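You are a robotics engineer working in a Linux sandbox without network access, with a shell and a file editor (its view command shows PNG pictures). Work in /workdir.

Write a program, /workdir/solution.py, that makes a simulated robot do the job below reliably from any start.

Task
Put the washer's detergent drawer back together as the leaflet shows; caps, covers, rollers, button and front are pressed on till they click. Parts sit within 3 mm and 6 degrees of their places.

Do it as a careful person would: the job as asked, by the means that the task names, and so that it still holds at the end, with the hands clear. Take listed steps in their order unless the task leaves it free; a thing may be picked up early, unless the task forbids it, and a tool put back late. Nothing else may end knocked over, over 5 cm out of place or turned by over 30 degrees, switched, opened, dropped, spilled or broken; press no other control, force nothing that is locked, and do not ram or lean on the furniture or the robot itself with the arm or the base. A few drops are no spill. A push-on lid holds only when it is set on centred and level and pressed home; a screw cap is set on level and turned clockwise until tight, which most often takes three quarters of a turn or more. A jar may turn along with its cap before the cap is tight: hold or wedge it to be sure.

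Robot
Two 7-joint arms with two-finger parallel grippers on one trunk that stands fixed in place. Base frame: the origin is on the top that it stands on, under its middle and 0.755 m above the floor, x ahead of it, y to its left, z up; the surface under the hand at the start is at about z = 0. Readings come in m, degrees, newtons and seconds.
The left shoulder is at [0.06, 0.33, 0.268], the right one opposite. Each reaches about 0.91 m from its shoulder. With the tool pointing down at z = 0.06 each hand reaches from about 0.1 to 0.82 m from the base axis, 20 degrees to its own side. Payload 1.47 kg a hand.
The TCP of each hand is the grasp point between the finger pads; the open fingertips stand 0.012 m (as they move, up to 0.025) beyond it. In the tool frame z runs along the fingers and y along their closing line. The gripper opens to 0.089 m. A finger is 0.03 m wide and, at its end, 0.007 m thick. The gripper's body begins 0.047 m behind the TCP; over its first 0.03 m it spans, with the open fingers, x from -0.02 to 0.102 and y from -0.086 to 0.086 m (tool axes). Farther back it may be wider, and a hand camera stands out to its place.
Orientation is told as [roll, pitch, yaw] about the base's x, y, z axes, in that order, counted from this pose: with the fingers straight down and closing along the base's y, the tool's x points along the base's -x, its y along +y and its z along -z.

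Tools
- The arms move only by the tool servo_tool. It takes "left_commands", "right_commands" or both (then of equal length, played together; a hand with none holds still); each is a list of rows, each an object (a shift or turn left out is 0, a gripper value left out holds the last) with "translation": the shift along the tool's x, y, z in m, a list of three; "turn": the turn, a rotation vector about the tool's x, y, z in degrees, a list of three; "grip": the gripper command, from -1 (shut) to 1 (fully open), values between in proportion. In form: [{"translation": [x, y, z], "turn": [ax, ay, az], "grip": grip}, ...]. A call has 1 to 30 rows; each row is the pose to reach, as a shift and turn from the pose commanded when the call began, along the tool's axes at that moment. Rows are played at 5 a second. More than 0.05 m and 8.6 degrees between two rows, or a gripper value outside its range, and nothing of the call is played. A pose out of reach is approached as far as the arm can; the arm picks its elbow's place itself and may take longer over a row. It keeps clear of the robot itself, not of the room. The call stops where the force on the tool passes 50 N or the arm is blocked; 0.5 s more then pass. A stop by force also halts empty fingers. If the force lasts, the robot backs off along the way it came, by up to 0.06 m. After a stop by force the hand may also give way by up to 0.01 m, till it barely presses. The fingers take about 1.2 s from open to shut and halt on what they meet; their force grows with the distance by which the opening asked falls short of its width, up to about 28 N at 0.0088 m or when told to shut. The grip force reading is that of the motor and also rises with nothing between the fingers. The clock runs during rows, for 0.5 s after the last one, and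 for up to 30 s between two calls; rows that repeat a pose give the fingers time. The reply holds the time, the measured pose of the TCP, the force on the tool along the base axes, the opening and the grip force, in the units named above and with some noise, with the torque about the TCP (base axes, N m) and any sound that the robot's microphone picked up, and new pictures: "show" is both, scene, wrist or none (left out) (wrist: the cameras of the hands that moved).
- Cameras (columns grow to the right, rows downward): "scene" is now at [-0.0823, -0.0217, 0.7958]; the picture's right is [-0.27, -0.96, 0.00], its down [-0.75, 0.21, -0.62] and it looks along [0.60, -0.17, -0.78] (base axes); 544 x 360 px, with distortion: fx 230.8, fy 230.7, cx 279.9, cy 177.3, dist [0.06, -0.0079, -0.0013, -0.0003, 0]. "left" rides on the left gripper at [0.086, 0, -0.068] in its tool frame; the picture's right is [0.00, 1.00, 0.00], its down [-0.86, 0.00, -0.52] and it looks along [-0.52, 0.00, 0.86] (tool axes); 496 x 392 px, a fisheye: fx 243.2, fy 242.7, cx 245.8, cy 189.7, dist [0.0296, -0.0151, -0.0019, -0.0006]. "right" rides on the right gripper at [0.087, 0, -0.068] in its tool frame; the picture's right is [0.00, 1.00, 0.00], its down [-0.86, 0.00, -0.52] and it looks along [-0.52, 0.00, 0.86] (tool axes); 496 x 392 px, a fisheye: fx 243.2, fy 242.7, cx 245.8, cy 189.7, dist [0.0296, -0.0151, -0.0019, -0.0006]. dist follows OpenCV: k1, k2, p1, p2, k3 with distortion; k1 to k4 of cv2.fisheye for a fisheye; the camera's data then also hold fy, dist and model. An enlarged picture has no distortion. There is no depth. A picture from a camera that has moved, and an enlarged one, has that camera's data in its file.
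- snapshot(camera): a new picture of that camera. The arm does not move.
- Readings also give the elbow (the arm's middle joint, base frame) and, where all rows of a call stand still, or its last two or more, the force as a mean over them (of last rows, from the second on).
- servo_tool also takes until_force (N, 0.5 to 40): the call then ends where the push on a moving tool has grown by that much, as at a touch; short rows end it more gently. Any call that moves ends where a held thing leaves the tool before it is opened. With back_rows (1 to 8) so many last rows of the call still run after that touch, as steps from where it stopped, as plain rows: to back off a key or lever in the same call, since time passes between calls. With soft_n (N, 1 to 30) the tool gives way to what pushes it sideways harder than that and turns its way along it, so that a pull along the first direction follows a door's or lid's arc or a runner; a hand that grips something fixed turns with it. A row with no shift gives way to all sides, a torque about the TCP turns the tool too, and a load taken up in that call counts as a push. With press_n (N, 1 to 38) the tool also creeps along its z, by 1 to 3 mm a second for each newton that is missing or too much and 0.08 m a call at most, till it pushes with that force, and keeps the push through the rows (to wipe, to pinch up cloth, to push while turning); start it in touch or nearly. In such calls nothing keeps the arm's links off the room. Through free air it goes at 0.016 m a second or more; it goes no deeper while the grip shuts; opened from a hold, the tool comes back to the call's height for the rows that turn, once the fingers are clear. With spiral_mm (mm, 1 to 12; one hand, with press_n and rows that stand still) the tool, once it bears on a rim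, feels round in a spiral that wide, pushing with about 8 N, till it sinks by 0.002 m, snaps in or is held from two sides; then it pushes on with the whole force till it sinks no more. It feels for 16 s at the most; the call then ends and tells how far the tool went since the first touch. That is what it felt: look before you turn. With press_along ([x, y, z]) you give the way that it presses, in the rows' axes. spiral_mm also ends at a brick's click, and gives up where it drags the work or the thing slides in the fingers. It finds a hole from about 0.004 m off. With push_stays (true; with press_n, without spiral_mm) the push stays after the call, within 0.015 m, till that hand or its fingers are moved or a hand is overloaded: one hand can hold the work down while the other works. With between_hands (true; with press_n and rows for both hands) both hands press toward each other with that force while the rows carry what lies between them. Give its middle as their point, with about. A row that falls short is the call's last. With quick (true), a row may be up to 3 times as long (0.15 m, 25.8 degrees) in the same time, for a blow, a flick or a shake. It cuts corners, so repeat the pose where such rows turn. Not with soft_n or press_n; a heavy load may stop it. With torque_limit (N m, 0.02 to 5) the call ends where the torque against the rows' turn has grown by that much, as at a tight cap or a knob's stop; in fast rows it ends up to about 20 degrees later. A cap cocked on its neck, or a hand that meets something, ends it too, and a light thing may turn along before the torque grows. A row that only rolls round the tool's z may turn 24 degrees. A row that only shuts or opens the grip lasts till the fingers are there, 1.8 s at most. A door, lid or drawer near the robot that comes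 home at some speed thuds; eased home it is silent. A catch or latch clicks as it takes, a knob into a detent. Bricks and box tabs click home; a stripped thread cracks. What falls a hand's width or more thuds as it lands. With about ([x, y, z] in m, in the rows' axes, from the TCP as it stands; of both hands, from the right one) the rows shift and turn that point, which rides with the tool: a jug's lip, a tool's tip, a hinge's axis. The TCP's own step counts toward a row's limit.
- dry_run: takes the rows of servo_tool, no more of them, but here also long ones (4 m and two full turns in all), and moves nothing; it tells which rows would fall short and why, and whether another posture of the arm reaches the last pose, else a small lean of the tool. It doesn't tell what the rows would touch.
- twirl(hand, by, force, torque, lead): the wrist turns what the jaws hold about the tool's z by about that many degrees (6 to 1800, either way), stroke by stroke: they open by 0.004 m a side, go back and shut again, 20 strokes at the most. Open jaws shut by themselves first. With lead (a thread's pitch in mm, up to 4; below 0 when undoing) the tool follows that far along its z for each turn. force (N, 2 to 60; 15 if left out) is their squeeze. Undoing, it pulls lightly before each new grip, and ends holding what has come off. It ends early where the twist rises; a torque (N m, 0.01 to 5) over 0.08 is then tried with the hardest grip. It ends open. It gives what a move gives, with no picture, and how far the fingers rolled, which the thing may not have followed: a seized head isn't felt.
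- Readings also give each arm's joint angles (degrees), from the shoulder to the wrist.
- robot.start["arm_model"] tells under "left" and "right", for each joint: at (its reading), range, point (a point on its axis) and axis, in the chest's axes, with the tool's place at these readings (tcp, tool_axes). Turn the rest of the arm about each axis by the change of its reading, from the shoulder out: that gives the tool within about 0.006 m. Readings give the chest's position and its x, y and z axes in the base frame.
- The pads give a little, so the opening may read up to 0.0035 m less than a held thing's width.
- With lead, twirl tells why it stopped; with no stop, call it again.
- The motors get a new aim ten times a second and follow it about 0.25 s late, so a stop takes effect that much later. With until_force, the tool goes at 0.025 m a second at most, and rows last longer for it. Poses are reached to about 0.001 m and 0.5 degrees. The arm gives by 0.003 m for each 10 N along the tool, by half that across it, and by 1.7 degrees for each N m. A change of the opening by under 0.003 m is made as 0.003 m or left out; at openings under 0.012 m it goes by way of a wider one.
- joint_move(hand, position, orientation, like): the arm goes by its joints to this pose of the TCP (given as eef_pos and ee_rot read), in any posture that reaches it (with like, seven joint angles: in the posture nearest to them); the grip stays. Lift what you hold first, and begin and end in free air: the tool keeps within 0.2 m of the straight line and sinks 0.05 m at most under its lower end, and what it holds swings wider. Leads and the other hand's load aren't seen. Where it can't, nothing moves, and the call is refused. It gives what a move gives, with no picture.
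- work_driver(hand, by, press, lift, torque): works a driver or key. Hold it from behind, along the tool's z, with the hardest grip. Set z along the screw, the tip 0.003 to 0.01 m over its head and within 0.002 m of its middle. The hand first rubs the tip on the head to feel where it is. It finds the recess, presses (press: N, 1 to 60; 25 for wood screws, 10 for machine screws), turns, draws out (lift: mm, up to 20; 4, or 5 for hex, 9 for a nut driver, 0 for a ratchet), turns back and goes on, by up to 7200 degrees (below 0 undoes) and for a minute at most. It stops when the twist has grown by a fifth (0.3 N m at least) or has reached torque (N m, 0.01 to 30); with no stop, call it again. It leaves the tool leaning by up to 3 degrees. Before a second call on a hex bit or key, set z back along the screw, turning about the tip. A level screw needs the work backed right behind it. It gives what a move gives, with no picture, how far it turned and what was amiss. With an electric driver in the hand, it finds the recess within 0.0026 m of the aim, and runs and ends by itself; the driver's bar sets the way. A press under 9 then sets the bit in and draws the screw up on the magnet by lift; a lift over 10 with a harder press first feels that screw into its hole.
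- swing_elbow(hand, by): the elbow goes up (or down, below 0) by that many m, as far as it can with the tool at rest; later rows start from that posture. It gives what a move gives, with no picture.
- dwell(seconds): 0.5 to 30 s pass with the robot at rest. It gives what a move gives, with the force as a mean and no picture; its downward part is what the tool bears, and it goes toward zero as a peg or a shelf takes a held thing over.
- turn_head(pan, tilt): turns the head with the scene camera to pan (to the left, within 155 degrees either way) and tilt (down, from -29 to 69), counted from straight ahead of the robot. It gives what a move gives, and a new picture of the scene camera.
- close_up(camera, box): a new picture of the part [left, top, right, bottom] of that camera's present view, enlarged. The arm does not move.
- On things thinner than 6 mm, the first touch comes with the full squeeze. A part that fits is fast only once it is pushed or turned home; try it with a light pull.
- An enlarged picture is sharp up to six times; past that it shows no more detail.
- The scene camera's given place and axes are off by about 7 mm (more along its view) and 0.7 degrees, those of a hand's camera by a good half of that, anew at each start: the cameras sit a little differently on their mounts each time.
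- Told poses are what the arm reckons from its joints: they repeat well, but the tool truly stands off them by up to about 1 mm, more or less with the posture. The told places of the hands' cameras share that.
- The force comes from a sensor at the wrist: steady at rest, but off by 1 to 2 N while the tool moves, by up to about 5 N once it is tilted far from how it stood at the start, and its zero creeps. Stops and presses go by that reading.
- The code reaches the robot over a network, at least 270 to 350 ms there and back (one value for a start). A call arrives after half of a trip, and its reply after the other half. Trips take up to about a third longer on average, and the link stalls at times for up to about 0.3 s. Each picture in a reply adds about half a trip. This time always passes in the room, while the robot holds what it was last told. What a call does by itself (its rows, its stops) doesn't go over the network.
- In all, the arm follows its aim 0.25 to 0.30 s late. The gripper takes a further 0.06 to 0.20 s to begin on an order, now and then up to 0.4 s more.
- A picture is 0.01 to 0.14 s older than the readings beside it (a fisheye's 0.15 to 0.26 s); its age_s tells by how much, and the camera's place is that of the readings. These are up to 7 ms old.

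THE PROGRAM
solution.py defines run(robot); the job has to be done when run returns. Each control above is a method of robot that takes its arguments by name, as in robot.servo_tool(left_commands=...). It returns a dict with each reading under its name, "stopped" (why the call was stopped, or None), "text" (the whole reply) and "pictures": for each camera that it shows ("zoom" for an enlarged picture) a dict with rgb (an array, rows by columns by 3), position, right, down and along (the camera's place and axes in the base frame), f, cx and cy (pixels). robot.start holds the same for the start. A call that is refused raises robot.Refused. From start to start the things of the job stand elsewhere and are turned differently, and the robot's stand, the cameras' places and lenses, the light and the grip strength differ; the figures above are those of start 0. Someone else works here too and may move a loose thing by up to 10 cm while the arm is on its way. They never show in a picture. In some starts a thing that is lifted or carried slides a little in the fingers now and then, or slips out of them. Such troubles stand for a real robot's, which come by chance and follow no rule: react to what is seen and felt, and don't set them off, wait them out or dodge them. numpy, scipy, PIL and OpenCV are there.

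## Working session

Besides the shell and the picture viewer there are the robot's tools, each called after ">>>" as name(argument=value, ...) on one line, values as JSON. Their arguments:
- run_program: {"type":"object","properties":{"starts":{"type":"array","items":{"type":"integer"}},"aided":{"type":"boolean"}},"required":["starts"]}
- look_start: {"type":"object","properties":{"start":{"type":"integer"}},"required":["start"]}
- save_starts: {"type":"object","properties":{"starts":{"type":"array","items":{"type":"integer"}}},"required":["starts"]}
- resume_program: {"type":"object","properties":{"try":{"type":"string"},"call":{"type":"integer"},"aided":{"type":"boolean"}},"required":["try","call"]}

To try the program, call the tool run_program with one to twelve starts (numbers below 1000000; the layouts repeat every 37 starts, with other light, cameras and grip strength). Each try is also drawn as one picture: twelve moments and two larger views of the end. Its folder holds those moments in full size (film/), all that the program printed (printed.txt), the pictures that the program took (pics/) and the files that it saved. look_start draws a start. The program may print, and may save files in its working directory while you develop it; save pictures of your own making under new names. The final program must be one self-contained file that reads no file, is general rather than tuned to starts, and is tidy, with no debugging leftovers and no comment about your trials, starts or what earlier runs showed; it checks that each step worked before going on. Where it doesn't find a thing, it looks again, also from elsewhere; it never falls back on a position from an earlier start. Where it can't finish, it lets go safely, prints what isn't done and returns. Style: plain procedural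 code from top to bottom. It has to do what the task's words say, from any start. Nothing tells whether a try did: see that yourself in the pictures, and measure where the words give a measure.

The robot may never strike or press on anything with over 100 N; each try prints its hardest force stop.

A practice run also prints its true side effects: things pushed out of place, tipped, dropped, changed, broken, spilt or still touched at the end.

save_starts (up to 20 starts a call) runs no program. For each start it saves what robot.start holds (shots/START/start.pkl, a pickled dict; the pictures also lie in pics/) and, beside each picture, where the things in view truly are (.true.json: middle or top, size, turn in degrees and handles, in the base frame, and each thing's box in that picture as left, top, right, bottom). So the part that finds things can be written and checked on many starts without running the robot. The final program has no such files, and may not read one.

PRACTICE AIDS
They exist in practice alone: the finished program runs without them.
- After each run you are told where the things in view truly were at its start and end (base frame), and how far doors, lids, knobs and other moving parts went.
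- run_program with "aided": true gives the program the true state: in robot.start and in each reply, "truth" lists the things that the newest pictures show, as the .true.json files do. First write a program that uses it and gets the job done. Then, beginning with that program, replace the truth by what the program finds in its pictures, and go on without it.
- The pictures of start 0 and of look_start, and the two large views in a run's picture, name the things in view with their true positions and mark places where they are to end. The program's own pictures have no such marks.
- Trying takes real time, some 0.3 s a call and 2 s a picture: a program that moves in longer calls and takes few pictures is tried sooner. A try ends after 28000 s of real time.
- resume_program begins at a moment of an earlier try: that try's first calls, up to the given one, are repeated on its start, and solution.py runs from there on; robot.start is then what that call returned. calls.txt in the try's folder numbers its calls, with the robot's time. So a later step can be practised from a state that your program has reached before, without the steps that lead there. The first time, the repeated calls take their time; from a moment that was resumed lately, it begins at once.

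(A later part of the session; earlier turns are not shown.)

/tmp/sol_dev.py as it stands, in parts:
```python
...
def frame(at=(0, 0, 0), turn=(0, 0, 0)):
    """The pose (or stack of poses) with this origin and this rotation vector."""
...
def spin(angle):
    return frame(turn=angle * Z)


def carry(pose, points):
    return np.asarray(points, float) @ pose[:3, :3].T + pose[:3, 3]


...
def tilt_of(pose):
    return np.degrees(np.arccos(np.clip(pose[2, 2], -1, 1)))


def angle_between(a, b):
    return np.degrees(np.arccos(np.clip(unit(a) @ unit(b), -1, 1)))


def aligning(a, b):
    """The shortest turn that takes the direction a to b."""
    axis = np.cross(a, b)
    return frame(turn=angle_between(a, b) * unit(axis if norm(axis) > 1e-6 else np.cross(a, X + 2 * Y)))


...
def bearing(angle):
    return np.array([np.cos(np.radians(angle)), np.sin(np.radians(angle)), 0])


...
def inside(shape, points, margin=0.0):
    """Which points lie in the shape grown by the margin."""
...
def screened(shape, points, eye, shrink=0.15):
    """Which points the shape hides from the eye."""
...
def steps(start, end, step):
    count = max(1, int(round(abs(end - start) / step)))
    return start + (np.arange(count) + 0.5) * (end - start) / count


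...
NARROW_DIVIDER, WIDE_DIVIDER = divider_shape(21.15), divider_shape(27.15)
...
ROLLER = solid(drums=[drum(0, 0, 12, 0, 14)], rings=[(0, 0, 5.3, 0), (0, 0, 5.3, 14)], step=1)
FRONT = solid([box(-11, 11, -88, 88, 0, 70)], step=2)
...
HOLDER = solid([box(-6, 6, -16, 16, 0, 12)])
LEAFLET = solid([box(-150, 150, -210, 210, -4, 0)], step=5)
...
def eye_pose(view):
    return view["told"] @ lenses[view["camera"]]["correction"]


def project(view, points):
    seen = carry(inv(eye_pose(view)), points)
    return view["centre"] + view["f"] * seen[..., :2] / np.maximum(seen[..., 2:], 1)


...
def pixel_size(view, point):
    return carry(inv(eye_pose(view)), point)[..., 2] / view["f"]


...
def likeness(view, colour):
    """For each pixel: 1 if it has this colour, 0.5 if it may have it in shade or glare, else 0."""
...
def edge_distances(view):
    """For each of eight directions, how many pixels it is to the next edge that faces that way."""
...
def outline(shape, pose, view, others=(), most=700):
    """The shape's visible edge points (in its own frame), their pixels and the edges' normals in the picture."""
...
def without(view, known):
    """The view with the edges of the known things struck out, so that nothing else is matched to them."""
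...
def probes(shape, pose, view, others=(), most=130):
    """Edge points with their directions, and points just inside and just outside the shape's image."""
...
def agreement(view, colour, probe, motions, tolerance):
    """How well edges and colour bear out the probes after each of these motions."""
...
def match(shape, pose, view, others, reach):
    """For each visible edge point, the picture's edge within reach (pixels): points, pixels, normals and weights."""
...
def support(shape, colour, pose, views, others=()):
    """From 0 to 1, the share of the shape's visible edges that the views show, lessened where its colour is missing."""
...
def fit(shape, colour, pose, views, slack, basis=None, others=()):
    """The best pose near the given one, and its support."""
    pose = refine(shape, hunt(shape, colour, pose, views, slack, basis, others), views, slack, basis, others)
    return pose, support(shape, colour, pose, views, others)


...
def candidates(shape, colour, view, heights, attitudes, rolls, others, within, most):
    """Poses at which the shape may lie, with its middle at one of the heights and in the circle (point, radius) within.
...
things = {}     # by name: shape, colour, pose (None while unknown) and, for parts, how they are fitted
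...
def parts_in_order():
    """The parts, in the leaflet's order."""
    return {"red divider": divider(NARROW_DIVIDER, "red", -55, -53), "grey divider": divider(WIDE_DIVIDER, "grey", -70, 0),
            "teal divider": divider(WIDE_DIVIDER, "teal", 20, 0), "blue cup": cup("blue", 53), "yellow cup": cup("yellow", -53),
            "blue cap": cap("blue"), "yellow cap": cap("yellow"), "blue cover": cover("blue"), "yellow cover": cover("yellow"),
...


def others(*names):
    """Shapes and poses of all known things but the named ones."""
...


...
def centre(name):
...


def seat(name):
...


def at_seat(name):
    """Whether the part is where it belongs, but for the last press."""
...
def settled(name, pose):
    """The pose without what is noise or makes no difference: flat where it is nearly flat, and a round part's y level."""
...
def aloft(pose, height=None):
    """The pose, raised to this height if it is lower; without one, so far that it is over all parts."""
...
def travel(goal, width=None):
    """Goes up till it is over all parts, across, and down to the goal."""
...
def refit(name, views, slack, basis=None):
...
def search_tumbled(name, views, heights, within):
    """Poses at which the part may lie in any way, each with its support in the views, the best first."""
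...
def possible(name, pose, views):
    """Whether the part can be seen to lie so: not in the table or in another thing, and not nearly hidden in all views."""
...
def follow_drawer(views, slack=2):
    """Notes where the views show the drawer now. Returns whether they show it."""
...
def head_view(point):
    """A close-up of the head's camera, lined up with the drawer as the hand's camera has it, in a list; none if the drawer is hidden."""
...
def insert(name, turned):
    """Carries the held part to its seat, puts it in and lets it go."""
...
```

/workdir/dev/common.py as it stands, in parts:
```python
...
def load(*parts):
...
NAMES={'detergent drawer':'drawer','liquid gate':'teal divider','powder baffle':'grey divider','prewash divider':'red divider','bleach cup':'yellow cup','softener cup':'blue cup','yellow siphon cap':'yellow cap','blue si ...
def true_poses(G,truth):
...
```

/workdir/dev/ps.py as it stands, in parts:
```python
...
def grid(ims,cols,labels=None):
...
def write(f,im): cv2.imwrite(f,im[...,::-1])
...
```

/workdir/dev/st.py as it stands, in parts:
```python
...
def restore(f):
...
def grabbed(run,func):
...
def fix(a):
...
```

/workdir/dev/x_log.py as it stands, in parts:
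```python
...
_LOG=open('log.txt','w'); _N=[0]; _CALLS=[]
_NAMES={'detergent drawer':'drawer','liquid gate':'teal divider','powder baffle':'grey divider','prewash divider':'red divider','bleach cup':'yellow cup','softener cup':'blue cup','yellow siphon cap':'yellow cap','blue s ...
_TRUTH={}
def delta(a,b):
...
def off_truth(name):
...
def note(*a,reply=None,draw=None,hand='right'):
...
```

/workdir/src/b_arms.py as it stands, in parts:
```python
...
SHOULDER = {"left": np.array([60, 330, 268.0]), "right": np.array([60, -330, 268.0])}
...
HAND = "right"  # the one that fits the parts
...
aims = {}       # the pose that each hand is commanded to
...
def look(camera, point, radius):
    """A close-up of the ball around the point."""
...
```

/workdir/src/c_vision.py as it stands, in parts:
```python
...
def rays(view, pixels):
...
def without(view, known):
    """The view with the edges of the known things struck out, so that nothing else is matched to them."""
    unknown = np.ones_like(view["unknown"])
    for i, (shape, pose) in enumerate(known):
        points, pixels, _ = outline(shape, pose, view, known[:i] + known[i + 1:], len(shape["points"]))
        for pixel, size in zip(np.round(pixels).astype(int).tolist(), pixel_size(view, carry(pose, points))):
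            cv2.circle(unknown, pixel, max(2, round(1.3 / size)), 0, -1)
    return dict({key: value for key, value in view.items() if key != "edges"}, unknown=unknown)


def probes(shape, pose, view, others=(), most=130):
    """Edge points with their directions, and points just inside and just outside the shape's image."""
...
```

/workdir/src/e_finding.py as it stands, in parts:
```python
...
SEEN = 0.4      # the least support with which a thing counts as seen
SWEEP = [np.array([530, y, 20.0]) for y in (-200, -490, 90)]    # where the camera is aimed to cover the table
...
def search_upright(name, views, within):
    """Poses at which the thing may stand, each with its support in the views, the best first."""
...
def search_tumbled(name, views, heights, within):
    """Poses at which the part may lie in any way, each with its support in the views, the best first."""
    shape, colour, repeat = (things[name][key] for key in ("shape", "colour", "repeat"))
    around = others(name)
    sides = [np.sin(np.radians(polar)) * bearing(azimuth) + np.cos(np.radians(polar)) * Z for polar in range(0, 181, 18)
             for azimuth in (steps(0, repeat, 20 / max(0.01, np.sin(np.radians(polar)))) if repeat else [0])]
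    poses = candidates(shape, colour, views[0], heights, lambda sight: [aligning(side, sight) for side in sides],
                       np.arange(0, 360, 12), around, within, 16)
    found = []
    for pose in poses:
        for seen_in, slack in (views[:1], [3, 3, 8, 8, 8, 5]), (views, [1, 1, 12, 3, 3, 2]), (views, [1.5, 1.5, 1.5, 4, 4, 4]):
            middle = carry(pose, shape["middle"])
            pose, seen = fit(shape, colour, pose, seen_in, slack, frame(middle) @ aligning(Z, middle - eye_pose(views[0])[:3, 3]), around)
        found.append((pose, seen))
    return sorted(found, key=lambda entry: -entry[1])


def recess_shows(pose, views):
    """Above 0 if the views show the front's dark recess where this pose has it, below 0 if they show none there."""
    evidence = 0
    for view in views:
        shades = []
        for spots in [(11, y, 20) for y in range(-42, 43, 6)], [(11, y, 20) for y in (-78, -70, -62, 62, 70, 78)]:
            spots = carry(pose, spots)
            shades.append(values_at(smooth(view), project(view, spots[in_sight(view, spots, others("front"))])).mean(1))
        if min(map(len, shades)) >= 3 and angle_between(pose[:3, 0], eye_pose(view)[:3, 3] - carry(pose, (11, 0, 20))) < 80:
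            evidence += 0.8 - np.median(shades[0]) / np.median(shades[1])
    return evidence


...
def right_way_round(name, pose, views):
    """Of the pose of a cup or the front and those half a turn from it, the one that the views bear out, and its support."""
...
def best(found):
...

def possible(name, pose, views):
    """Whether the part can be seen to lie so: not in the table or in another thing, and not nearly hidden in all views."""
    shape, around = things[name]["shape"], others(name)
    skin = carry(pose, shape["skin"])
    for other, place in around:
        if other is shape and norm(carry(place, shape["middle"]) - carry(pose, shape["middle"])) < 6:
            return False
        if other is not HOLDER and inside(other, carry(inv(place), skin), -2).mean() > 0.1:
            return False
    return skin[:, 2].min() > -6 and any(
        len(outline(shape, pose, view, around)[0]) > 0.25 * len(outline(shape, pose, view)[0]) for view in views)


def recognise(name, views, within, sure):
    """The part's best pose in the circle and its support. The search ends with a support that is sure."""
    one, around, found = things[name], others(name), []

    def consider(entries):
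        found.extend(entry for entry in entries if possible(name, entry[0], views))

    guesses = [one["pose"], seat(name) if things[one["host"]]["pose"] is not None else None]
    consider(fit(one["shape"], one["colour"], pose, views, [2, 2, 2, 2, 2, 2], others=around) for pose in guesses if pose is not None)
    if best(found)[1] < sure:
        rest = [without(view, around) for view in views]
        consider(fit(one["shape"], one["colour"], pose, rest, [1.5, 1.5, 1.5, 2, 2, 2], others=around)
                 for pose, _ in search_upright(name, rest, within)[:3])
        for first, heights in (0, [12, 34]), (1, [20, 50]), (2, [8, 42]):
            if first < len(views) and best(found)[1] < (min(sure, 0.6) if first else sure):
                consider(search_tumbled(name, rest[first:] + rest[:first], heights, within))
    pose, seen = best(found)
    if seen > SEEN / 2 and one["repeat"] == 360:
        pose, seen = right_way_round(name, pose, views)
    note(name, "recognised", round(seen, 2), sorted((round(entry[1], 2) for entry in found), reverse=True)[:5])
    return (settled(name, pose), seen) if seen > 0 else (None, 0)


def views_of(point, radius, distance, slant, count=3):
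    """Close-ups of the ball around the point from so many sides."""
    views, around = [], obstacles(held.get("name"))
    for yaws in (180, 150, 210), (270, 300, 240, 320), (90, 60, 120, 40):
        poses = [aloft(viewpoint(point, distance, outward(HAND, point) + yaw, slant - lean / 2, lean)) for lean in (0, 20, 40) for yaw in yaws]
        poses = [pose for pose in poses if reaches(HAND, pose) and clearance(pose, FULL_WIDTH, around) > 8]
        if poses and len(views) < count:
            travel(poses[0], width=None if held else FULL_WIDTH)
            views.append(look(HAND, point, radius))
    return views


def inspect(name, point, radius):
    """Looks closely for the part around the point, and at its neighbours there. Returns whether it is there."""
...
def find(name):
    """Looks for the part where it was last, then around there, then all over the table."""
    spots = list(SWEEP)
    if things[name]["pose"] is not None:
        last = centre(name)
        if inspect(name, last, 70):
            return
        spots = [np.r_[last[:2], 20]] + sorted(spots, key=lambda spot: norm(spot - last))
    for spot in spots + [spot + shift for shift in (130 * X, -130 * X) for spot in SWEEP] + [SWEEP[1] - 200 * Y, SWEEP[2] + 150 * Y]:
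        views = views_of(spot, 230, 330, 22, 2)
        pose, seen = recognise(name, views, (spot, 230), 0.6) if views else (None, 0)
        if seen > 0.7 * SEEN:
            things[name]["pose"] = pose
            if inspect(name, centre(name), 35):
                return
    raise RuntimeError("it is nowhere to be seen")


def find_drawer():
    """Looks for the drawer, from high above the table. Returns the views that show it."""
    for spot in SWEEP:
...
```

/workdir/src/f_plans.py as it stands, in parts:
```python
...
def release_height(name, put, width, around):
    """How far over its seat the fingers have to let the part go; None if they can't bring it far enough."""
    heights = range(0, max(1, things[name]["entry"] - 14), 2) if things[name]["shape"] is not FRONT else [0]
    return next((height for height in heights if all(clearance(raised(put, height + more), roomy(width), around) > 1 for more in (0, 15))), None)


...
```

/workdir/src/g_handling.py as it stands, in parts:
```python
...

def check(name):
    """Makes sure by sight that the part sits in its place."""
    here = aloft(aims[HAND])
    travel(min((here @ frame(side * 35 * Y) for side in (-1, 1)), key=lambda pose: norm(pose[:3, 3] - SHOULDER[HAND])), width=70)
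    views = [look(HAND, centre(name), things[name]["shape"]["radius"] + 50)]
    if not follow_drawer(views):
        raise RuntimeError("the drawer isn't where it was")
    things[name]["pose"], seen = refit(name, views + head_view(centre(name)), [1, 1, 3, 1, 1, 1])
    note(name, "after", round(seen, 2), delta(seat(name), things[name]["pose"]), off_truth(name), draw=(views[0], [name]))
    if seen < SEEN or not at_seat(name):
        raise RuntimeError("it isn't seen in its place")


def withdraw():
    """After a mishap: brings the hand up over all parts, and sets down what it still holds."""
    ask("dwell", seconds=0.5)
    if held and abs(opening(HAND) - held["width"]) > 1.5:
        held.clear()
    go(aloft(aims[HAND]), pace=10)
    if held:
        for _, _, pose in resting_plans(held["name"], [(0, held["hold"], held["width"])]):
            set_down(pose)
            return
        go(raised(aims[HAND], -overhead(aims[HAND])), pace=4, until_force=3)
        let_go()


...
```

View /workdir/dev/a.png

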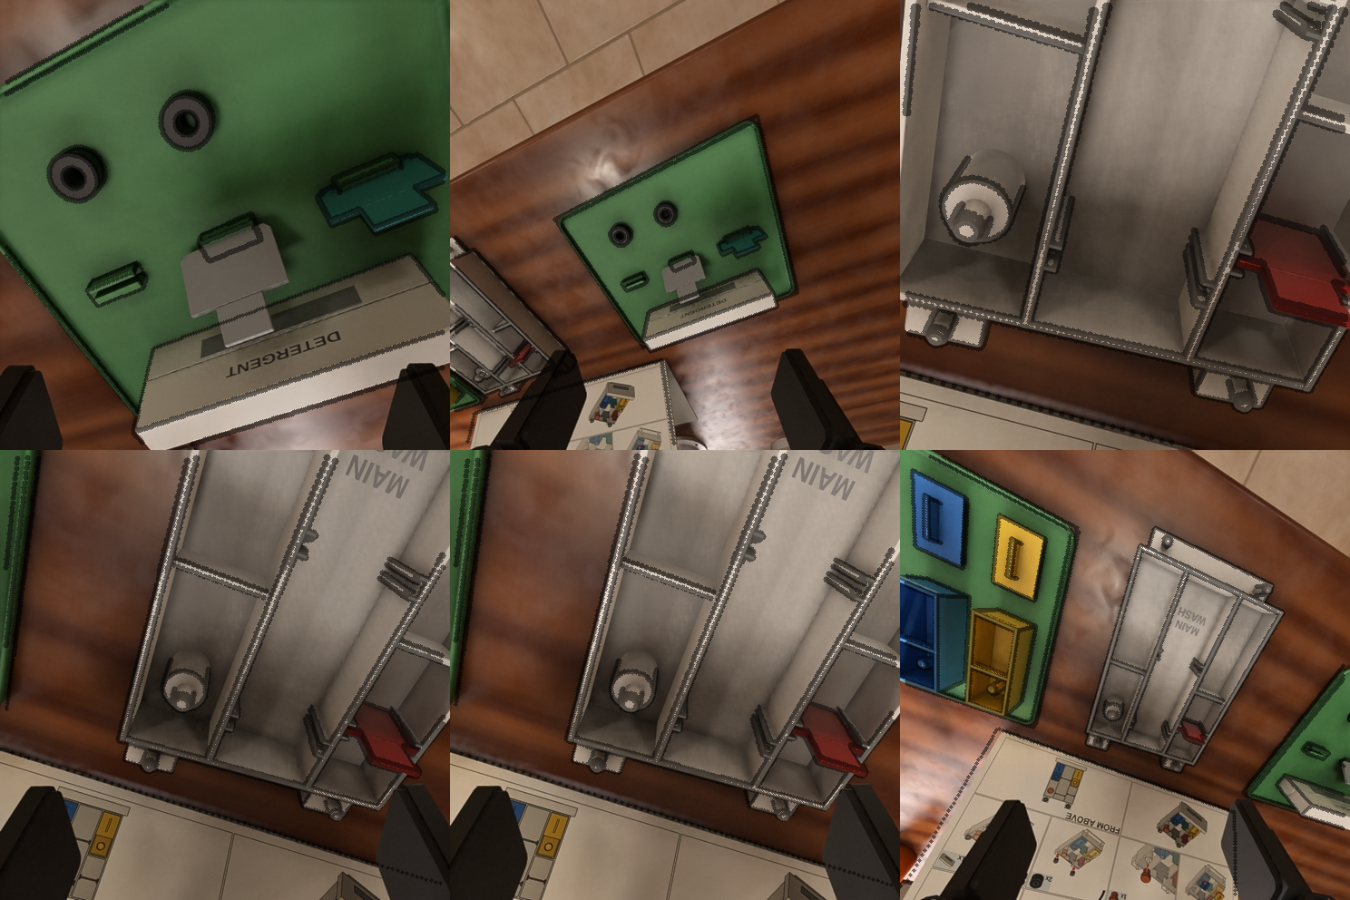

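```bash
cd /workdir/dev; cat > /tmp/q.py <<'E'
import sys,os; sys.path.insert(0,'/workdir/dev'); os.chdir('/workdir/dev')
from st import *
ims=[]
for f in grabbed('026_start17','recognise'):
    name,views,within,sure=f['args']
    if name!='grey divider' or f['call'] not in(72,76): continue
    rest=[without(v,others(name)) for v in views]; shape=WIDE_DIVIDER
    if f['call']==72: T=search_tumbled(name, rest[2:] + rest[:2], [42], within)[0][0]; pickle.dump(T,open('/tmp/T17.pkl','wb'))
    print('true support',[round(support(shape,'grey',T,[v],others(name)),2) for v in rest])
    grid_=np.clip(shape["radius"] / 9, 2.5, 7); repeat=180
    sides = [np.sin(np.radians(polar)) * bearing(azimuth) + np.cos(np.radians(polar)) * Z for polar in range(0, 181, 18)
             for azimuth in (steps(0, repeat, 20 / max(0.01, np.sin(np.radians(polar)))) if repeat else [0])]
    for v in rest:
        print(' true agreement',agreement(v,'grey',probes(shape,T,v,most=70),np.eye(4)[None],1.3*grid_).round(2))
        P=candidates(shape,'grey',v,[12,34],lambda sight:[aligning(s,sight) for s in sides],np.arange(0,360,12),others(name),within,200)
        d=[min(norm(project(v,carry(p,shape['skin']))-project(v,carry(T@spin(a),shape['skin'])),axis=1).max() for a in(0,180))*pixel_size(v,T[:3,3]) for p in P]
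        a=[agreement(v,'grey',probes(shape,p,v,most=70),np.eye(4)[None],1.3*grid_)[0] for p in P]
        print('  top',np.round(a[:16],2),'near true:',[(i,round(d[i]),round(a[i],2)) for i in range(len(P)) if d[i]<12][:8])
        im=v['rgb'].copy()
        for p in P[:16]:
            for u in outline(shape,p,v)[1].round().astype(int): im[u[1],u[0]]=(255,0,255)
        ims.append(cv2.resize(im,(450,450))); 
        if f['call']==72: ims.append(cv2.resize(np.dstack([(likeness(v,'grey')*255).astype(np.uint8)]*2+[(edge_distances(v).min(0)==0).astype(np.uint8)*255]),(450,450)))
write('a.png',grid(ims,4,['']*len(ims)))
E
python3 /tmp/q.py
```

```text
true support [0.8, 0.63, 0.8]
 true agreement [1.37]
  top [1.14 1.15 1.19 1.19 1.06 1.16 1.11 1.1  1.13 1.09 1.13 1.09 1.03 1.08
 1.04 1.03] near true: [(2, 5, np.float64(1.19)), (3, 7, np.float64(1.19)), (18, 7, np.float64(1.16)), (51, 10, np.float64(1.08)), (53, 7, np.float64(1.08)), (55, 8, np.float64(1.07)), (56, 11, np.float64(1.07)), (58, 9, np.float64(1.06))]
 true agreement [1.48]
  top [1.26 1.07 0.96 1.08 1.2  1.09 1.08 0.89 1.1  1.   0.95 1.03 0.94 1.
 1.08 1.08] near true: [(0, 7, np.float64(1.26)), (38, 7, np.float64(1.14)), (48, 7, np.float64(1.11)), (50, 10, np.float64(1.09)), (55, 7, np.float64(1.07)), (92, 11, np.float64(0.96))]
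 true agreement [1.38]
  top [1.11 1.1  0.95 0.97 1.03 1.2  0.96 0.92 0.95 0.94 0.96 1.05 0.82 0.85
 0.88 0.82] near true: [(5, 7, np.float64(1.2)), (38, 9, np.float64(1.09)), (47, 8, np.float64(1.07)), (52, 10, np.float64(1.05)), (91, 11, np.float64(0.88))]
true support [0.77, 0.68]
 true agreement [1.27]
  top [0.79 0.92 0.69 0.92 0.8  0.76 0.75 0.86 0.85 0.71 0.7  0.7  0.8  0.85
 0.79 0.88] near true: [(19, 6, np.float64(1.08)), (37, 6, np.float64(1.05)), (64, 7, np.float64(1.03)), (104, 7, np.float64(0.91))]
 true agreement [1.46]
  top [1.26 1.22 1.23 1.13 1.21 1.19 1.17 1.13 1.15 1.14 1.19 1.13 1.18 1.17
 1.16 1.13] near true: [(0, 6, np.float64(1.26)), (41, 7, np.float64(1.14)), (101, 9, np.float64(1.07)), (117, 11, np.float64(1.01)), (130, 8, np.float64(0.93)), (133, 8, np.float64(1.01)), (135, 10, np.float64(1.01))]
```

```bash
cd /workdir/dev; cat > mk_cases.py <<'E'
from st import *
out={}
for f in('016_start4','016_start8'): out.update(pickle.load(open(f'/tmp/tumble_{f}.pkl','rb'))[2])
cases=[]
for r in sorted({r for r,k in out}):
    D=pickle.load(open(f'../runs/{r}/drop.pkl','rb'))
    poses=dict(D['poses'])
    for k,t in D['truth'].items():
        if t['name']=='detergent drawer': poses['drawer']=true_poses(G,[t])[0][1]
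    mine=[];used=set()
    for (rr,k),p in out.items():
        if rr!=r: continue
        n=[d for d in D['dropped'] if NAMES[k[0]] in d and d not in used]
        if not n: continue
        n=n[0]; used.add(n); sh=parts_in_order()[n]['shape']
        if norm(carry(p,sh['middle'])-np.array(k[1])*1000)<5: poses[n]=p; mine.append((n,k,p))
        else: print('bad',r,n)
    for n,k,p in mine:
        if len(D['views'][k])==3: cases.append(dict(run=r,name=n,true=p,views=[{x:v[x] for x in('rgb','f','centre','told','camera','robot')} for v in D['views'][k]],poses=dict(poses,**{n:None}),lenses={c:{x:l[x] for x in('correction','white')} for c,l in D['lenses'].items()}))
for f in grabbed('026_start17','recognise'):
    if f['args'][0]=='grey divider' and f['call'] in(72,76): cases.append(dict(run='026_start17',name='grey divider',true=pickle.load(open('/tmp/T17.pkl','rb')),views=f['args'][1],poses=f['poses'],lenses=f['lenses']))
pickle.dump(cases,open('/workdir/dev/cases.pkl','wb')); print([(c['name'],round(tilt_of(c['true']))) for c in cases])
E
python3 mk_cases.py
cat > t_cases.py <<'E'
from st import *
from multiprocessing import Pool
cases=pickle.load(open('cases.pkl','rb'))
def same(name,p,T):
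    o=things[name]; sh=o['shape']; m=sh['middle']
    if norm(carry(p,m)-carry(T,m))>4: return False
    a=angle_between(p[:3,2],T[:3,2])
    if sh in(ROLLER,) or o['repeat']==360: a=min(a,180-a)
    b=angle_between(p[:3,0],T[:3,0]) if o['repeat'] else 0
    return a<9 and min(b,180-b)<9
def one(i):
    c=cases[i]; restore(c); name=c['name']; V=fix(c['views']); rest=[without(v,others(name)) for v in V]; s=''; ok=0; t0=time.time()
    mid=carry(c['true'],things[name]['shape']['middle'])
    for first,h in (0,[12,34]),(1,[20,50]),(2,[8,42]):
        if first>=len(V): continue
        F=[e for e in search_tumbled(name,rest[first:]+rest[:first],h,(mid+[15,-10,0],70 if len(V)==3 else 200)) if possible(name,e[0],V)]
        good=max([e[1] for e in F if same(name,e[0],c['true'])],default=0); bad=max([e[1] for e in F if not same(name,e[0],c['true'])],default=0)
        s+=' %.2f/%.2f'%(good,bad); ok+=good>max(bad,0.4)
    return '%s %s tilt %d z %d:%s ok %d %.0fs'%(c['run'][-7:],name,tilt_of(c['true']),mid[2],s,ok,time.time()-t0),ok
if __name__=='__main__':
    idx=[i for i,c in enumerate(cases) if len(sys.argv)<2 or any(a in c['name'] for a in sys.argv[1:])]; tot=0
    with Pool(2) as P:
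        for s,ok in P.imap(one,idx): print(s,flush=True); tot+=ok
    print(tot,'of',3*len(idx))
E
OMP_NUM_THREADS=1 OPENBLAS_NUM_THREADS=1 timeout 570 python3 t_cases.py
```

```text
bad 016_start4 button
[('grey divider', 90), ('yellow cap', 27), ('yellow cover', 18), ('right roller', 90), ('blue cap', 0), ('front', 85), ('red divider', 90), ('yellow cup', 155), ('blue cup', 102), ('yellow cover', 0), ('teal divider', 60), ('red divider', 90), ('blue cup', 174), ('yellow cap', 104), ('left roller', 179), ('blue cover', 25), ('right roller', 0), ('grey divider', 91), ('yellow cup', 90), ('blue cup', 179), ('yellow cover', 83), ('left roller', 0), ('blue cover', 1), ('right roller', 179), ('button', 0), ('grey divider', 32), ('grey divider', 32)]multiprocessing.pool.RemoteTraceback: 
"""
Traceback (most recent call last):
  File "/workdir/dev/t_cases.py", line 17, in one
    good=max([e[1] for e in F if same(name,e[0],c['true'])],default=0); bad=max([e[1] for e in F if not same(name,e[0],c['true'])],default=0)
                                 ~~~~^^^^^^^^^^^^^^^^^^^^^
  File "/workdir/dev/t_cases.py", line 8, in same
    if sh in(ROLLER,) or o['repeat']==360: a=min(a,180-a)
       ^^^^^^^^^^^^^^
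ValueError: operands could not be broadcast together with shapes (0,2,3) (3,2,3) 
"""

The above exception was the direct cause of the following exception:

Traceback (most recent call last):
  File "/workdir/dev/t_cases.py", line 23, in <module>
    for s,ok in P.imap(one,idx): print(s,flush=True); tot+=ok
                ~~~~~~^^^^^^^^^
ValueError: operands could not be broadcast together with shapes (0,2,3) (3,2,3) 
```

```bash
cd /workdir/dev; sed -i 's/if sh in(ROLLER,) or/if sh is ROLLER or/' t_cases.py; OMP_NUM_THREADS=1 OPENBLAS_NUM_THREADS=1 timeout 570 python3 t_cases.py
```

```text
_start9 grey divider tilt 89 z 6: 0.81/0.23 0.00/0.26 0.81/0.19 ok 2 43s
_start9 yellow cap tilt 27 z 35: 0.77/0.67 0.77/0.67 0.77/0.67 ok 3 27s
_start9 yellow cover tilt 18 z 21: 0.87/0.50 0.87/0.51 0.87/0.55 ok 3 44s
_start9 right roller tilt 89 z 16: 0.77/0.30 0.76/0.30 0.77/0.30 ok 3 26s
_start9 blue cap tilt 0 z 31: 0.95/0.79 0.94/0.79 0.95/0.79 ok 3 28s
_start9 front tilt 85 z 27: 0.89/0.75 0.00/0.72 0.89/0.00 ok 2 52s
start10 red divider tilt 89 z 26: 0.00/0.21 0.00/0.28 0.00/0.38 ok 0 30s
start10 yellow cup tilt 154 z 47: 0.68/0.43 0.68/0.28 0.67/0.44 ok 3 60s
start10 blue cup tilt 101 z 30: 0.79/0.49 0.79/0.46 0.78/0.46 ok 3 61s
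start10 yellow cover tilt 0 z 16: 0.00/0.22 0.77/0.33 0.76/0.28 ok 2 36s
_start4 teal divider tilt 59 z 41: 0.77/0.38 0.77/0.42 0.76/0.43 ok 3 33s
_start4 red divider tilt 90 z 1: 0.73/0.00 0.73/0.18 0.73/0.26 ok 3 40s
_start4 blue cup tilt 173 z 35: 0.78/0.37 0.77/0.40 0.00/0.34 ok 2 56s
_start4 yellow cap tilt 103 z 16: 0.86/0.75 0.86/0.75 0.86/0.75 ok 3 28s
_start4 left roller tilt 178 z 11: 0.71/0.45 0.71/0.54 0.72/0.43 ok 3 26s
_start4 blue cover tilt 25 z 24: 0.76/0.52 0.76/0.52 0.76/0.51 ok 3 41s
_start4 right roller tilt 0 z 7: 0.58/0.32 0.58/0.27 0.57/0.34 ok 3 26s
_start8 grey divider tilt 90 z 5: 0.00/0.25 0.63/0.18 0.63/0.28 ok 2 44s
_start8 yellow cup tilt 89 z 26: 0.60/0.46 0.60/0.37 0.58/0.00 ok 3 59s
_start8 blue cup tilt 179 z 25: 0.63/0.25 0.65/0.39 0.62/0.29 ok 3 57s
_start8 yellow cover tilt 82 z 27: 0.42/0.38 0.59/0.32 0.58/0.36 ok 3 37s
_start8 left roller tilt 0 z 11: 0.50/0.38 0.50/0.40 0.50/0.38 ok 3 27s
_start8 blue cover tilt 1 z 18: 0.54/0.39 0.55/0.38 0.55/0.38 ok 3 42s
_start8 right roller tilt 179 z 7: 0.64/0.34 0.65/0.48 0.65/0.37 ok 3 26s
_start8 button tilt 0 z 61: 0.49/0.39 0.49/0.41 0.00/0.42 ok 2 26s
start17 grey divider tilt 31 z 40: 0.00/0.25 0.00/0.34 0.74/0.00 ok 1 38s
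start17 grey divider tilt 31 z 40: 0.77/0.49 0.77/0.65 ok 2 47s
69 of 81
```

```bash
cd /workdir; python3 - <<'E'
p='src/e_finding.py'; s=open(p).read()
old=s[s.index('    poses = candidates(shape, colour, views[0], heights, lambda sight: [aligning'):s.index('def recess_shows(')]
new='''    poses = candidates(shape, colour, views[0], heights, lambda sight: [aligning(side, sight) for side in sides],
                       np.arange(0, 360, 12), around, within, 70)
    ranked, found = [], []
    for pose in poses:
        # The first view tells the line of sight, the others how far along it the part lies.
        middle = carry(pose, shape["middle"])
        sight = middle - eye_pose(views[0])[:3, 3]
        slides = frame(np.outer(np.arange(2, 75, 3) - middle[2], sight / sight[2]))
        score = sum(agreement(view, colour, probes(shape, pose, view, most=70), slides, 6) for view in views)
        ranked.append((score.max(), slides[score.argmax()] @ pose, aligning(Z, sight)))
    for _, pose, axes in sorted(ranked, key=lambda entry: -entry[0])[:16]:
        for slack in [3, 3, 5, 10, 10, 5], [1.5, 1.5, 2, 5, 5, 3]:
            pose, seen = fit(shape, colour, pose, views, slack, frame(carry(pose, shape["middle"])) @ axes, around)
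        found.append((pose, seen))
    return sorted(found, key=lambda entry: -entry[1])


'''
s=s.replace(old,new)
open(p,'w').write(s)
E
cd dev; OMP_NUM_THREADS=1 OPENBLAS_NUM_THREADS=1 timeout 575 python3 t_cases.py
```

```text
_start9 grey divider tilt 89 z 6: 0.82/0.00 0.80/0.23 0.81/0.50 ok 3 40s
_start9 yellow cap tilt 27 z 35: 0.77/0.66 0.77/0.67 0.77/0.66 ok 3 24s
_start9 yellow cover tilt 18 z 21: 0.87/0.52 0.87/0.58 0.87/0.58 ok 3 40s
_start9 right roller tilt 89 z 16: 0.76/0.29 0.76/0.30 0.76/0.30 ok 3 25s
_start9 blue cap tilt 0 z 31: 0.95/0.79 0.94/0.79 0.95/0.79 ok 3 27s
_start9 front tilt 85 z 27: 0.89/0.75 0.89/0.71 0.89/0.73 ok 3 53s
start10 red divider tilt 89 z 26: 0.00/0.19 0.75/0.43 0.74/0.43 ok 2 29s
start10 yellow cup tilt 154 z 47: 0.70/0.41 0.68/0.44 0.69/0.42 ok 3 60s
start10 blue cup tilt 101 z 30: 0.79/0.51 0.79/0.48 0.79/0.46 ok 3 60s
start10 yellow cover tilt 0 z 16: 0.00/0.26 0.75/0.40 0.77/0.49 ok 2 36s
_start4 teal divider tilt 59 z 41: 0.77/0.41 0.77/0.44 0.77/0.45 ok 3 33s
_start4 red divider tilt 90 z 1: 0.73/0.08 0.74/0.21 0.74/0.48 ok 3 40s
_start4 blue cup tilt 173 z 35: 0.78/0.40 0.78/0.44 0.77/0.43 ok 3 58s
_start4 yellow cap tilt 103 z 16: 0.86/0.75 0.86/0.76 0.86/0.75 ok 3 26s
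_start4 left roller tilt 178 z 11: 0.72/0.33 0.71/0.39 0.72/0.55 ok 3 26s
_start4 blue cover tilt 25 z 24: 0.76/0.52 0.76/0.52 0.76/0.52 ok 3 38s
_start4 right roller tilt 0 z 7: 0.58/0.35 0.58/0.32 0.58/0.23 ok 3 27s
_start8 grey divider tilt 90 z 5: 0.63/0.30 0.63/0.28 0.63/0.00 ok 3 45s
_start8 yellow cup tilt 89 z 26: 0.60/0.45 0.62/0.41 0.60/0.47 ok 3 58s
_start8 blue cup tilt 179 z 25: 0.64/0.42 0.63/0.46 0.65/0.46 ok 3 56s
_start8 yellow cover tilt 82 z 27: 0.59/0.38 0.60/0.36 0.58/0.45 ok 3 37s
_start8 left roller tilt 0 z 11: 0.50/0.43 0.50/0.46 0.51/0.48 ok 3 27s
_start8 blue cover tilt 1 z 18: 0.55/0.38 0.54/0.41 0.55/0.37 ok 3 41s
_start8 right roller tilt 179 z 7: 0.66/0.00 0.65/0.35 0.65/0.33 ok 3 26s
_start8 button tilt 0 z 61: 0.50/0.39 0.49/0.43 0.44/0.34 ok 3 26s
start17 grey divider tilt 31 z 40: 0.74/0.00 0.75/0.41 0.74/0.56 ok 3 37s
start17 grey divider tilt 31 z 40: 0.81/0.00 0.77/0.57 ok 2 43s
78 of 81
```

```bash
cd /workdir; python3 - <<'E'
p='src/e_finding.py'; s=open(p).read()
old=s[s.index('def possible('):s.index('def views_of(')]
new='''def possible(name, pose, views):
    """Whether the part can be seen to lie so: resting on something, not in it, and not nearly hidden in all views."""
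    shape, around = things[name]["shape"], others(name)
    skin = carry(pose, shape["skin"])
    resting = skin[:, 2].min() < 7
    for other, place in others(name, "leaflet"):
        points = carry(inv(place), skin)
        resting |= inside(other, points, 5).any()
        if other is shape and norm(carry(place, shape["middle"]) - carry(pose, shape["middle"])) < 6:
            return False
        if other is not HOLDER and inside(other, points, -2).mean() > 0.1:
            return False
    return resting and skin[:, 2].min() > -6 and any(
        len(outline(shape, pose, view, around)[0]) > 0.25 * len(outline(shape, pose, view)[0]) for view in views)


def search(name, views, within):
    """Poses in the circle at which the part may stand or lie, each with its support, the best first."""
    shape, colour, around = things[name]["shape"], things[name]["colour"], others(name)
    rest = [without(view, around) for view in views]
    found = [fit(shape, colour, pose, rest, [1.5, 1.5, 1.5, 2, 2, 2], others=around) for pose, _ in search_upright(name, rest, within)[:3]]
    for first, heights in enumerate([(12, 34), (20, 50), (8, 42)][:len(views)]):
        found += search_tumbled(name, rest[first:] + rest[:first], heights, within)
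        found = [entry for entry in found if possible(name, entry[0], views)]
        if best(found)[1] > 0.7:
            break
    return sorted(found, key=lambda entry: -entry[1])


def recognise(name, views, within, sure):
    """The part's best pose in the circle and its support. It is searched for unless it is sure to be where it was or belongs."""
    one = things[name]
    guesses = [one["pose"], seat(name) if things[one["host"]]["pose"] is not None else None]
    found = [fit(one["shape"], one["colour"], pose, views, [2, 2, 2, 2, 2, 2], others=others(name)) for pose in guesses if pose is not None]
    found = [entry for entry in found if possible(name, entry[0], views)]
    if best(found)[1] < sure:
        found += search(name, views, within)
    pose, seen = best(found)
    if seen > SEEN / 2 and one["repeat"] == 360:
        pose, seen = right_way_round(name, pose, views)
    note(name, "recognised", round(seen, 2), sorted((round(entry[1], 2) for entry in found), reverse=True)[:5])
    return (settled(name, pose), seen) if seen > 0 else (None, 0)


'''
s=s.replace(old,new)
old=s[s.index('        views = views_of(spot, 230, 330, 22, 2)\n        pose, seen = recognise'):s.index('    raise RuntimeError("it is nowhere to be seen")')]
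new='''        views = views_of(spot, 230, 330, 22, 2)
        found = search(name, views, (spot, 230)) if views else []
        note(name, "swept", spot.round(), [(round(seen, 2), pose[:3, 3].round().tolist()) for pose, seen in found[:4]])
        for pose, seen in found[:6]:
            things[name]["pose"] = pose
            if seen > 0.7 * SEEN and all(norm(centre(name) - other) > 30 for other in in_vain):
                in_vain.append(centre(name))
                if inspect(name, centre(name), 35):
                    return
    things[name]["pose"] = None
'''
s=s.replace(old,new).replace('''    spots = list(SWEEP)
''','''    spots, in_vain = list(SWEEP), []
''')
open(p,'w').write(s)
E
cat > /tmp/q.py <<'E'
import sys,os; sys.path.insert(0,'/workdir/dev'); os.chdir('/workdir/dev')
from st import *
for f in grabbed('026_start17','recognise'):
    name,views,within,sure=f['args']
    if name!='grey divider': continue
    t0=time.time(); F=search(name,views,within)
    print(f['call'],round(time.time()-t0,1),[(round(s,2),carry(p,WIDE_DIVIDER['middle']).round().astype(int).tolist(),round(tilt_of(p))) for p,s in F[:4]])
E
python3 /tmp/q.py
```

```text
72 14.0 [(0.74, [511, -511, 40], 32), (0.74, [511, -511, 40], 32), (0.74, [511, -511, 40], 32), (0.21, [505, -511, 35], 3)]
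76 29.1 [(0.81, [511, -511, 41], 33), (0.78, [511, -511, 41], 32), (0.53, [323, -400, 34], 1), (0.51, [376, -350, 36], 58)]
83 42.4 [(0.26, [498, -200, 25], 148), (0.25, [492, -203, 39], 18), (0.24, [500, -197, 29], 81), (0.24, [510, -199, 51], 56)]
104 44.2 [(0.35, [507, -149, 28], 9), (0.35, [499, -150, 27], 171), (0.34, [504, -167, 31], 73), (0.34, [543, -166, 34], 133)]
125 44.3 [(0.32, [520, -215, 30], 21), (0.32, [500, -149, 27], 9), (0.31, [505, -149, 28], 152), (0.31, [503, -149, 31], 89)]
129 42.3 [(0.46, [370, -110, 32], 106), (0.44, [330, -323, 21], 122), (0.4, [343, -200, 31], 1), (0.39, [367, -208, 31], 11)]
```

```bash
cd /workdir; python3 - <<'E'
p='src/c_vision.py'; s=open(p).read()
s=s.replace('''            cv2.circle(unknown, pixel, max(2, round(1.3 / size)), 0, -1)
''','''            cv2.circle(unknown, pixel, max(2, round(1.3 / size)), 0, -1)
        if shape is LEAFLET:    # the parts are printed on it
            eye, sights = eye_pose(view)[:3, 3], rays(view, np.indices(unknown.shape).reshape(2, -1)[::-1].T)
            unknown[screened(shape, carry(inv(pose), eye + 900 * sights), carry(inv(pose), eye), -5).reshape(unknown.shape)] = 0
''')
open(p,'w').write(s)
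p='src/f_plans.py'; s=open(p).read()
s=s.replace('''    heights = range(0, max(1, things[name]["entry"] - 14), 2) if things[name]["shape"] is not FRONT else [0]
''','''    heights = range(0, 5 if things[name]["gape"] is not None else things[name]["entry"] - 14, 2)
''')
open(p,'w').write(s)
E
python3 /tmp/q.py; grep -n "def cap" -A3 src/d_things.py
```

```text
72 14.2 [(0.74, [511, -511, 40], 32), (0.74, [511, -511, 40], 32), (0.74, [511, -511, 40], 32), (0.21, [505, -511, 35], 3)]
76 28.5 [(0.81, [511, -511, 41], 33), (0.78, [511, -511, 41], 32), (0.34, [502, -508, 25], 93), (0.25, [498, -514, 36], 1)]
83 43.5 [(0.26, [498, -200, 25], 148), (0.25, [492, -203, 39], 18), (0.24, [500, -197, 29], 81), (0.24, [510, -199, 51], 56)]
104 44.6 [(0.35, [507, -149, 28], 9), (0.35, [499, -150, 27], 171), (0.34, [504, -167, 31], 73), (0.34, [543, -166, 34], 133)]
125 44.9 [(0.32, [520, -215, 30], 21), (0.32, [500, -149, 27], 9), (0.31, [505, -149, 28], 152), (0.31, [503, -149, 31], 89)]
129 41.6 [(0.35, [597, -103, 35], 1), (0.32, [611, -185, 34], 1), (0.26, [629, -151, 34], 0)]
37:def cap(colour):
38-    pinches = [(1, box(-1.5, 1.5, -9, 9, 2, 60)), (2, box(-6, 6, -6, 6, 0, 62))]
39-    return part(CAP, colour, 0, colour + " cup", (-28, 0, 8), 34, ((0, 0, 46), 0, 18), pinches, [(Z, 0, 1), (X, 1, 6), (-X, 1, 6)], gape=0)
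40-
```

```bash
cd /workdir; python3 - <<'E'
p='src/f_plans.py'; s=open(p).read()
s=s.replace('''range(0, 5 if things[name]["gape"] is not None else things[name]["entry"] - 14, 2)''','''range(0, 5 if name == "front" else max(5, things[name]["entry"] - 14), 2)''')
open(p,'w').write(s)
p='src/g_handling.py'; s=open(p).read()
old=s[s.index('def check('):s.index('def withdraw(')]
new='''def check(name):
    """Makes sure by sight that the part sits in its place."""
    here, on_seat = aloft(aims[HAND]), inv(seat(name)) @ things[name]["pose"]
    travel(min((here @ frame(side * 35 * Y) for side in (-1, 1)), key=lambda pose: norm(pose[:3, 3] - SHOULDER[HAND])), width=70)
    views = [look(HAND, centre(name), things[name]["shape"]["radius"] + 50)]
    if not follow_drawer(views):
        raise RuntimeError("the drawer isn't where it was")
    things[name]["pose"] = seat(name) @ on_seat
    things[name]["pose"], seen = refit(name, views + head_view(centre(name)), [0.8, 0.8, 1, 0.5, 0.5, 0.5])
    note(name, "after", round(seen, 2), delta(seat(name), things[name]["pose"]), off_truth(name), draw=(views[0], [name]))
    if seen < SEEN or not at_seat(name):
        raise RuntimeError("it isn't seen in its place")


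'''
s=s.replace(old,new)
open(p,'w').write(s)
E
cat > dev/stats.py <<'E'
import sys,re,glob,collections,numpy as np
S=collections.defaultdict(list)
for p in sorted(sum((glob.glob(f'/workdir/runs/{r}_*/log.txt') for r in sys.argv[1:]),[])):
    for l in open(p):
        m=re.match(r'\d+ \d+ (.*?) (seen|after|looked over) ([\d.]+) \[([^\]]*)\]',l)
        if m: v=np.array(m[4].split(),float); S[m[2],m[1].split()[-1] if 'grey' not in m[1] else 'greydiv'].append((float(m[3]),np.linalg.norm(v[:3]),np.hypot(*v[3:5])))
        m=re.match(r'\d+ \d+ (.*?) in hand \[([\d.]+), ([\d.]+)\]',l)
        if m: S['in hand',m[1].split()[-1] if 'grey' not in m[1] else 'greydiv'].append((max(float(m[2]),float(m[3])),0,0))
        m=re.match(r'\d+ \d+ (drawer|head|blue cup|yellow cup) ([\d.]+) \[([^\]]*)\]',l)
        if m: v=np.array(m[3].split(),float); S['follow',m[1].split()[-1]].append((float(m[2]),np.linalg.norm(v[:3]),np.hypot(*v[3:5])))
        m=re.match(r'\d+ \d+ (.*?) press \[([^\]]*)\] \[[^\]]*\] 1',l)
        if m: S['click',m[1].split()[-1]].append((float(m[2].split()[2]),0,0))
        m=re.match(r'\d+ \d+ (.*?) touch True ([-\d.]+)',l)
        if m: S['proud',m[1].split()[-1]].append((float(m[2]),0,0))
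        m=re.match(r'\d+ \d+ (.*?) enter \[([^\]]*)\]',l)
        if m: S['enter',m[1].split()[-1]].append((np.linalg.norm(np.array(m[2].split(),float))>0,0,0))
for k in sorted(S):
    a=np.array(S[k],float)
    print(k,len(a),'lowest',np.sort(a[:,0])[:3].round(2),'med %.2f mean %.2f max %.2f'%(np.median(a[:,0]),a[:,0].mean(),a[:,0].max()),('shift %s tilt %.1f'%(np.sort(a[:,1])[-3:].round(1),a[:,2].max())) if a[:,1].any() else '')
E
python3 dev/stats.py 026
```

```text
('after', 'button') 11 lowest [0.7  0.71 0.77] med 0.83 mean 0.82 max 0.90 shift [0.7 0.8 0.9] tilt 0.9
('after', 'cap') 22 lowest [0.72 0.74 0.75] med 0.81 mean 0.82 max 0.89 shift [3.6 3.6 3.7] tilt 1.8
('after', 'cover') 24 lowest [0.54 0.61 0.62] med 0.70 mean 0.71 max 0.85 shift [3.  4.  5.7] tilt 3.2
('after', 'cup') 22 lowest [0.76 0.76 0.77] med 0.81 mean 0.81 max 0.88 shift [0.7 0.9 0.9] tilt 1.0
('after', 'divider') 23 lowest [0.71 0.72 0.73] med 0.82 mean 0.80 max 0.91 shift [1.2 1.5 2.3] tilt 1.8
('after', 'front') 14 lowest [0.71 0.73 0.81] med 0.88 mean 0.85 max 0.90 shift [4.3 4.4 7.5] tilt 1.8
('after', 'greydiv') 11 lowest [0.69 0.74 0.75] med 0.77 mean 0.77 max 0.83 shift [0.9 1.  2.3] tilt 1.7
('after', 'roller') 22 lowest [0.68 0.76 0.76] med 0.81 mean 0.81 max 0.87 shift [0.5 0.6 0.7] tilt 0.7
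('click', 'button') 11 lowest [12.5 13.6 19.7] med 22.30 mean 20.99 max 26.60 
('click', 'cap') 22 lowest [12.3 12.8 15.4] med 19.00 mean 20.30 max 29.00 
('click', 'cover') 22 lowest [10.2 10.3 12. ] med 19.80 mean 19.50 max 27.70 
('click', 'front') 11 lowest [10.2 10.3 10.4] med 11.20 mean 11.33 max 12.50 
('click', 'roller') 22 lowest [14.3 15.1 15.2] med 23.10 mean 22.04 max 30.00 
('enter', 'button') 11 lowest [0. 0. 0.] med 0.00 mean 0.00 max 0.00 
('enter', 'cap') 22 lowest [0. 0. 0.] med 0.00 mean 0.00 max 0.00 
('enter', 'cover') 22 lowest [0. 0. 0.] med 0.00 mean 0.00 max 0.00 
('enter', 'cup') 22 lowest [0. 0. 0.] med 0.00 mean 0.00 max 0.00 
('enter', 'divider') 35 lowest [0. 0. 0.] med 0.00 mean 0.00 max 0.00 
('enter', 'front') 14 lowest [0. 0. 0.] med 0.00 mean 0.21 max 1.00 
('enter', 'roller') 22 lowest [0. 0. 0.] med 0.00 mean 0.00 max 0.00 
('follow', 'cup') 44 lowest [0.37 0.37 0.52] med 0.75 mean 0.73 max 0.95 shift [1.6 1.7 1.7] tilt 0.5
('follow', 'drawer') 482 lowest [0.47 0.49 0.5 ] med 0.81 mean 0.79 max 0.98 shift [3.7 3.7 3.8] tilt 0.4
('follow', 'head') 308 lowest [0.   0.51 0.61] med 0.85 mean 0.84 max 0.92 shift [14.4 15.1 20.2] tilt 1.1
('in hand', 'button') 11 lowest [0.47 0.54 0.54] med 0.61 mean 0.63 max 0.83 
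('in hand', 'cap') 22 lowest [0.79 0.79 0.83] med 0.88 mean 0.87 max 0.91 
('in hand', 'cover') 22 lowest [0.63 0.63 0.66] med 0.69 mean 0.69 max 0.75 
('in hand', 'cup') 22 lowest [0.81 0.81 0.82] med 0.86 mean 0.86 max 0.95 
('in hand', 'divider') 24 lowest [0.51 0.52 0.53] med 0.65 mean 0.65 max 0.84 
('in hand', 'front') 11 lowest [0.81 0.81 0.84] med 0.86 mean 0.86 max 0.93 
('in hand', 'greydiv') 11 lowest [0.51 0.54 0.55] med 0.60 mean 0.63 max 0.79 
('in hand', 'roller') 24 lowest [0.62 0.62 0.7 ] med 0.79 mean 0.77 max 0.85 
('looked over', 'button') 11 lowest [0.73 0.76 0.77] med 0.79 mean 0.79 max 0.83 shift [0.5 0.6 0.6] tilt 1.0
('looked over', 'cap') 22 lowest [0.63 0.71 0.72] med 0.79 mean 0.78 max 0.85 shift [1.4 1.4 1.4] tilt 1.8
('looked over', 'cover') 22 lowest [0.58 0.61 0.62] med 0.70 mean 0.69 max 0.76 shift [1.7 1.7 1.8] tilt 3.4
('looked over', 'cup') 22 lowest [0.53 0.57 0.58] med 0.65 mean 0.67 max 0.86 shift [2.1 2.1 2.1] tilt 1.9
('looked over', 'divider') 22 lowest [0.62 0.66 0.68] med 0.73 mean 0.74 max 0.88 shift [1.4 1.7 2. ] tilt 2.0
('looked over', 'front') 11 lowest [0.54 0.73 0.74] med 0.79 mean 0.80 max 0.92 shift [1.2 1.3 1.3] tilt 0.9
('looked over', 'greydiv') 11 lowest [0.78 0.8  0.82] med 0.84 mean 0.84 max 0.88 shift [0.8 1.  1.1] tilt 1.0
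('looked over', 'roller') 22 lowest [0.61 0.64 0.67] med 0.74 mean 0.73 max 0.78 shift [0.5 0.5 0.5] tilt 1.1
('proud', 'button') 11 lowest [0.4 1.2 1.3] med 1.40 mean 1.43 max 2.00 
('proud', 'cap') 22 lowest [0.5 0.7 0.8] med 1.40 mean 1.35 max 2.20 
('proud', 'cover') 22 lowest [0.2 0.9 0.9] med 1.60 mean 1.55 max 2.60 
('proud', 'front') 11 lowest [0.8 0.8 0.8] med 1.00 mean 1.02 max 1.50 
('proud', 'roller') 22 lowest [0.2 0.6 0.8] med 1.25 mean 1.22 max 2.00 
('seen', 'button') 11 lowest [0.84 0.86 0.86] med 0.89 mean 0.88 max 0.93 shift [1.4 1.4 1.5] tilt 0.6
('seen', 'cap') 24 lowest [0.7  0.7  0.91] med 0.95 mean 0.93 max 0.96 shift [2.1 2.1 2.3] tilt 0.4
('seen', 'cover') 24 lowest [0.37 0.42 0.71] med 0.82 mean 0.78 max 0.87 shift [1.4 1.8 1.9] tilt 1.0
('seen', 'cup') 24 lowest [0.69 0.71 0.76] med 0.91 mean 0.88 max 0.97 shift [1.5 1.6 1.6] tilt 0.7
('seen', 'divider') 23 lowest [0.86 0.87 0.87] med 0.93 mean 0.92 max 0.99 shift [2.2 2.2 2.7] tilt 0.8
('seen', 'front') 11 lowest [0.76 0.83 0.85] med 0.87 mean 0.87 max 0.93 shift [1.7 1.8 2.2] tilt 0.9
('seen', 'greydiv') 24 lowest [0.25 0.42 0.45] med 0.86 mean 0.75 max 0.96 shift [2.4 2.9 5.3] tilt 5.3
('seen', 'roller') 26 lowest [0.82 0.83 0.83] med 0.91 mean 0.90 max 0.97 shift [1.6 1.6 1.9] tilt 0.4
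```

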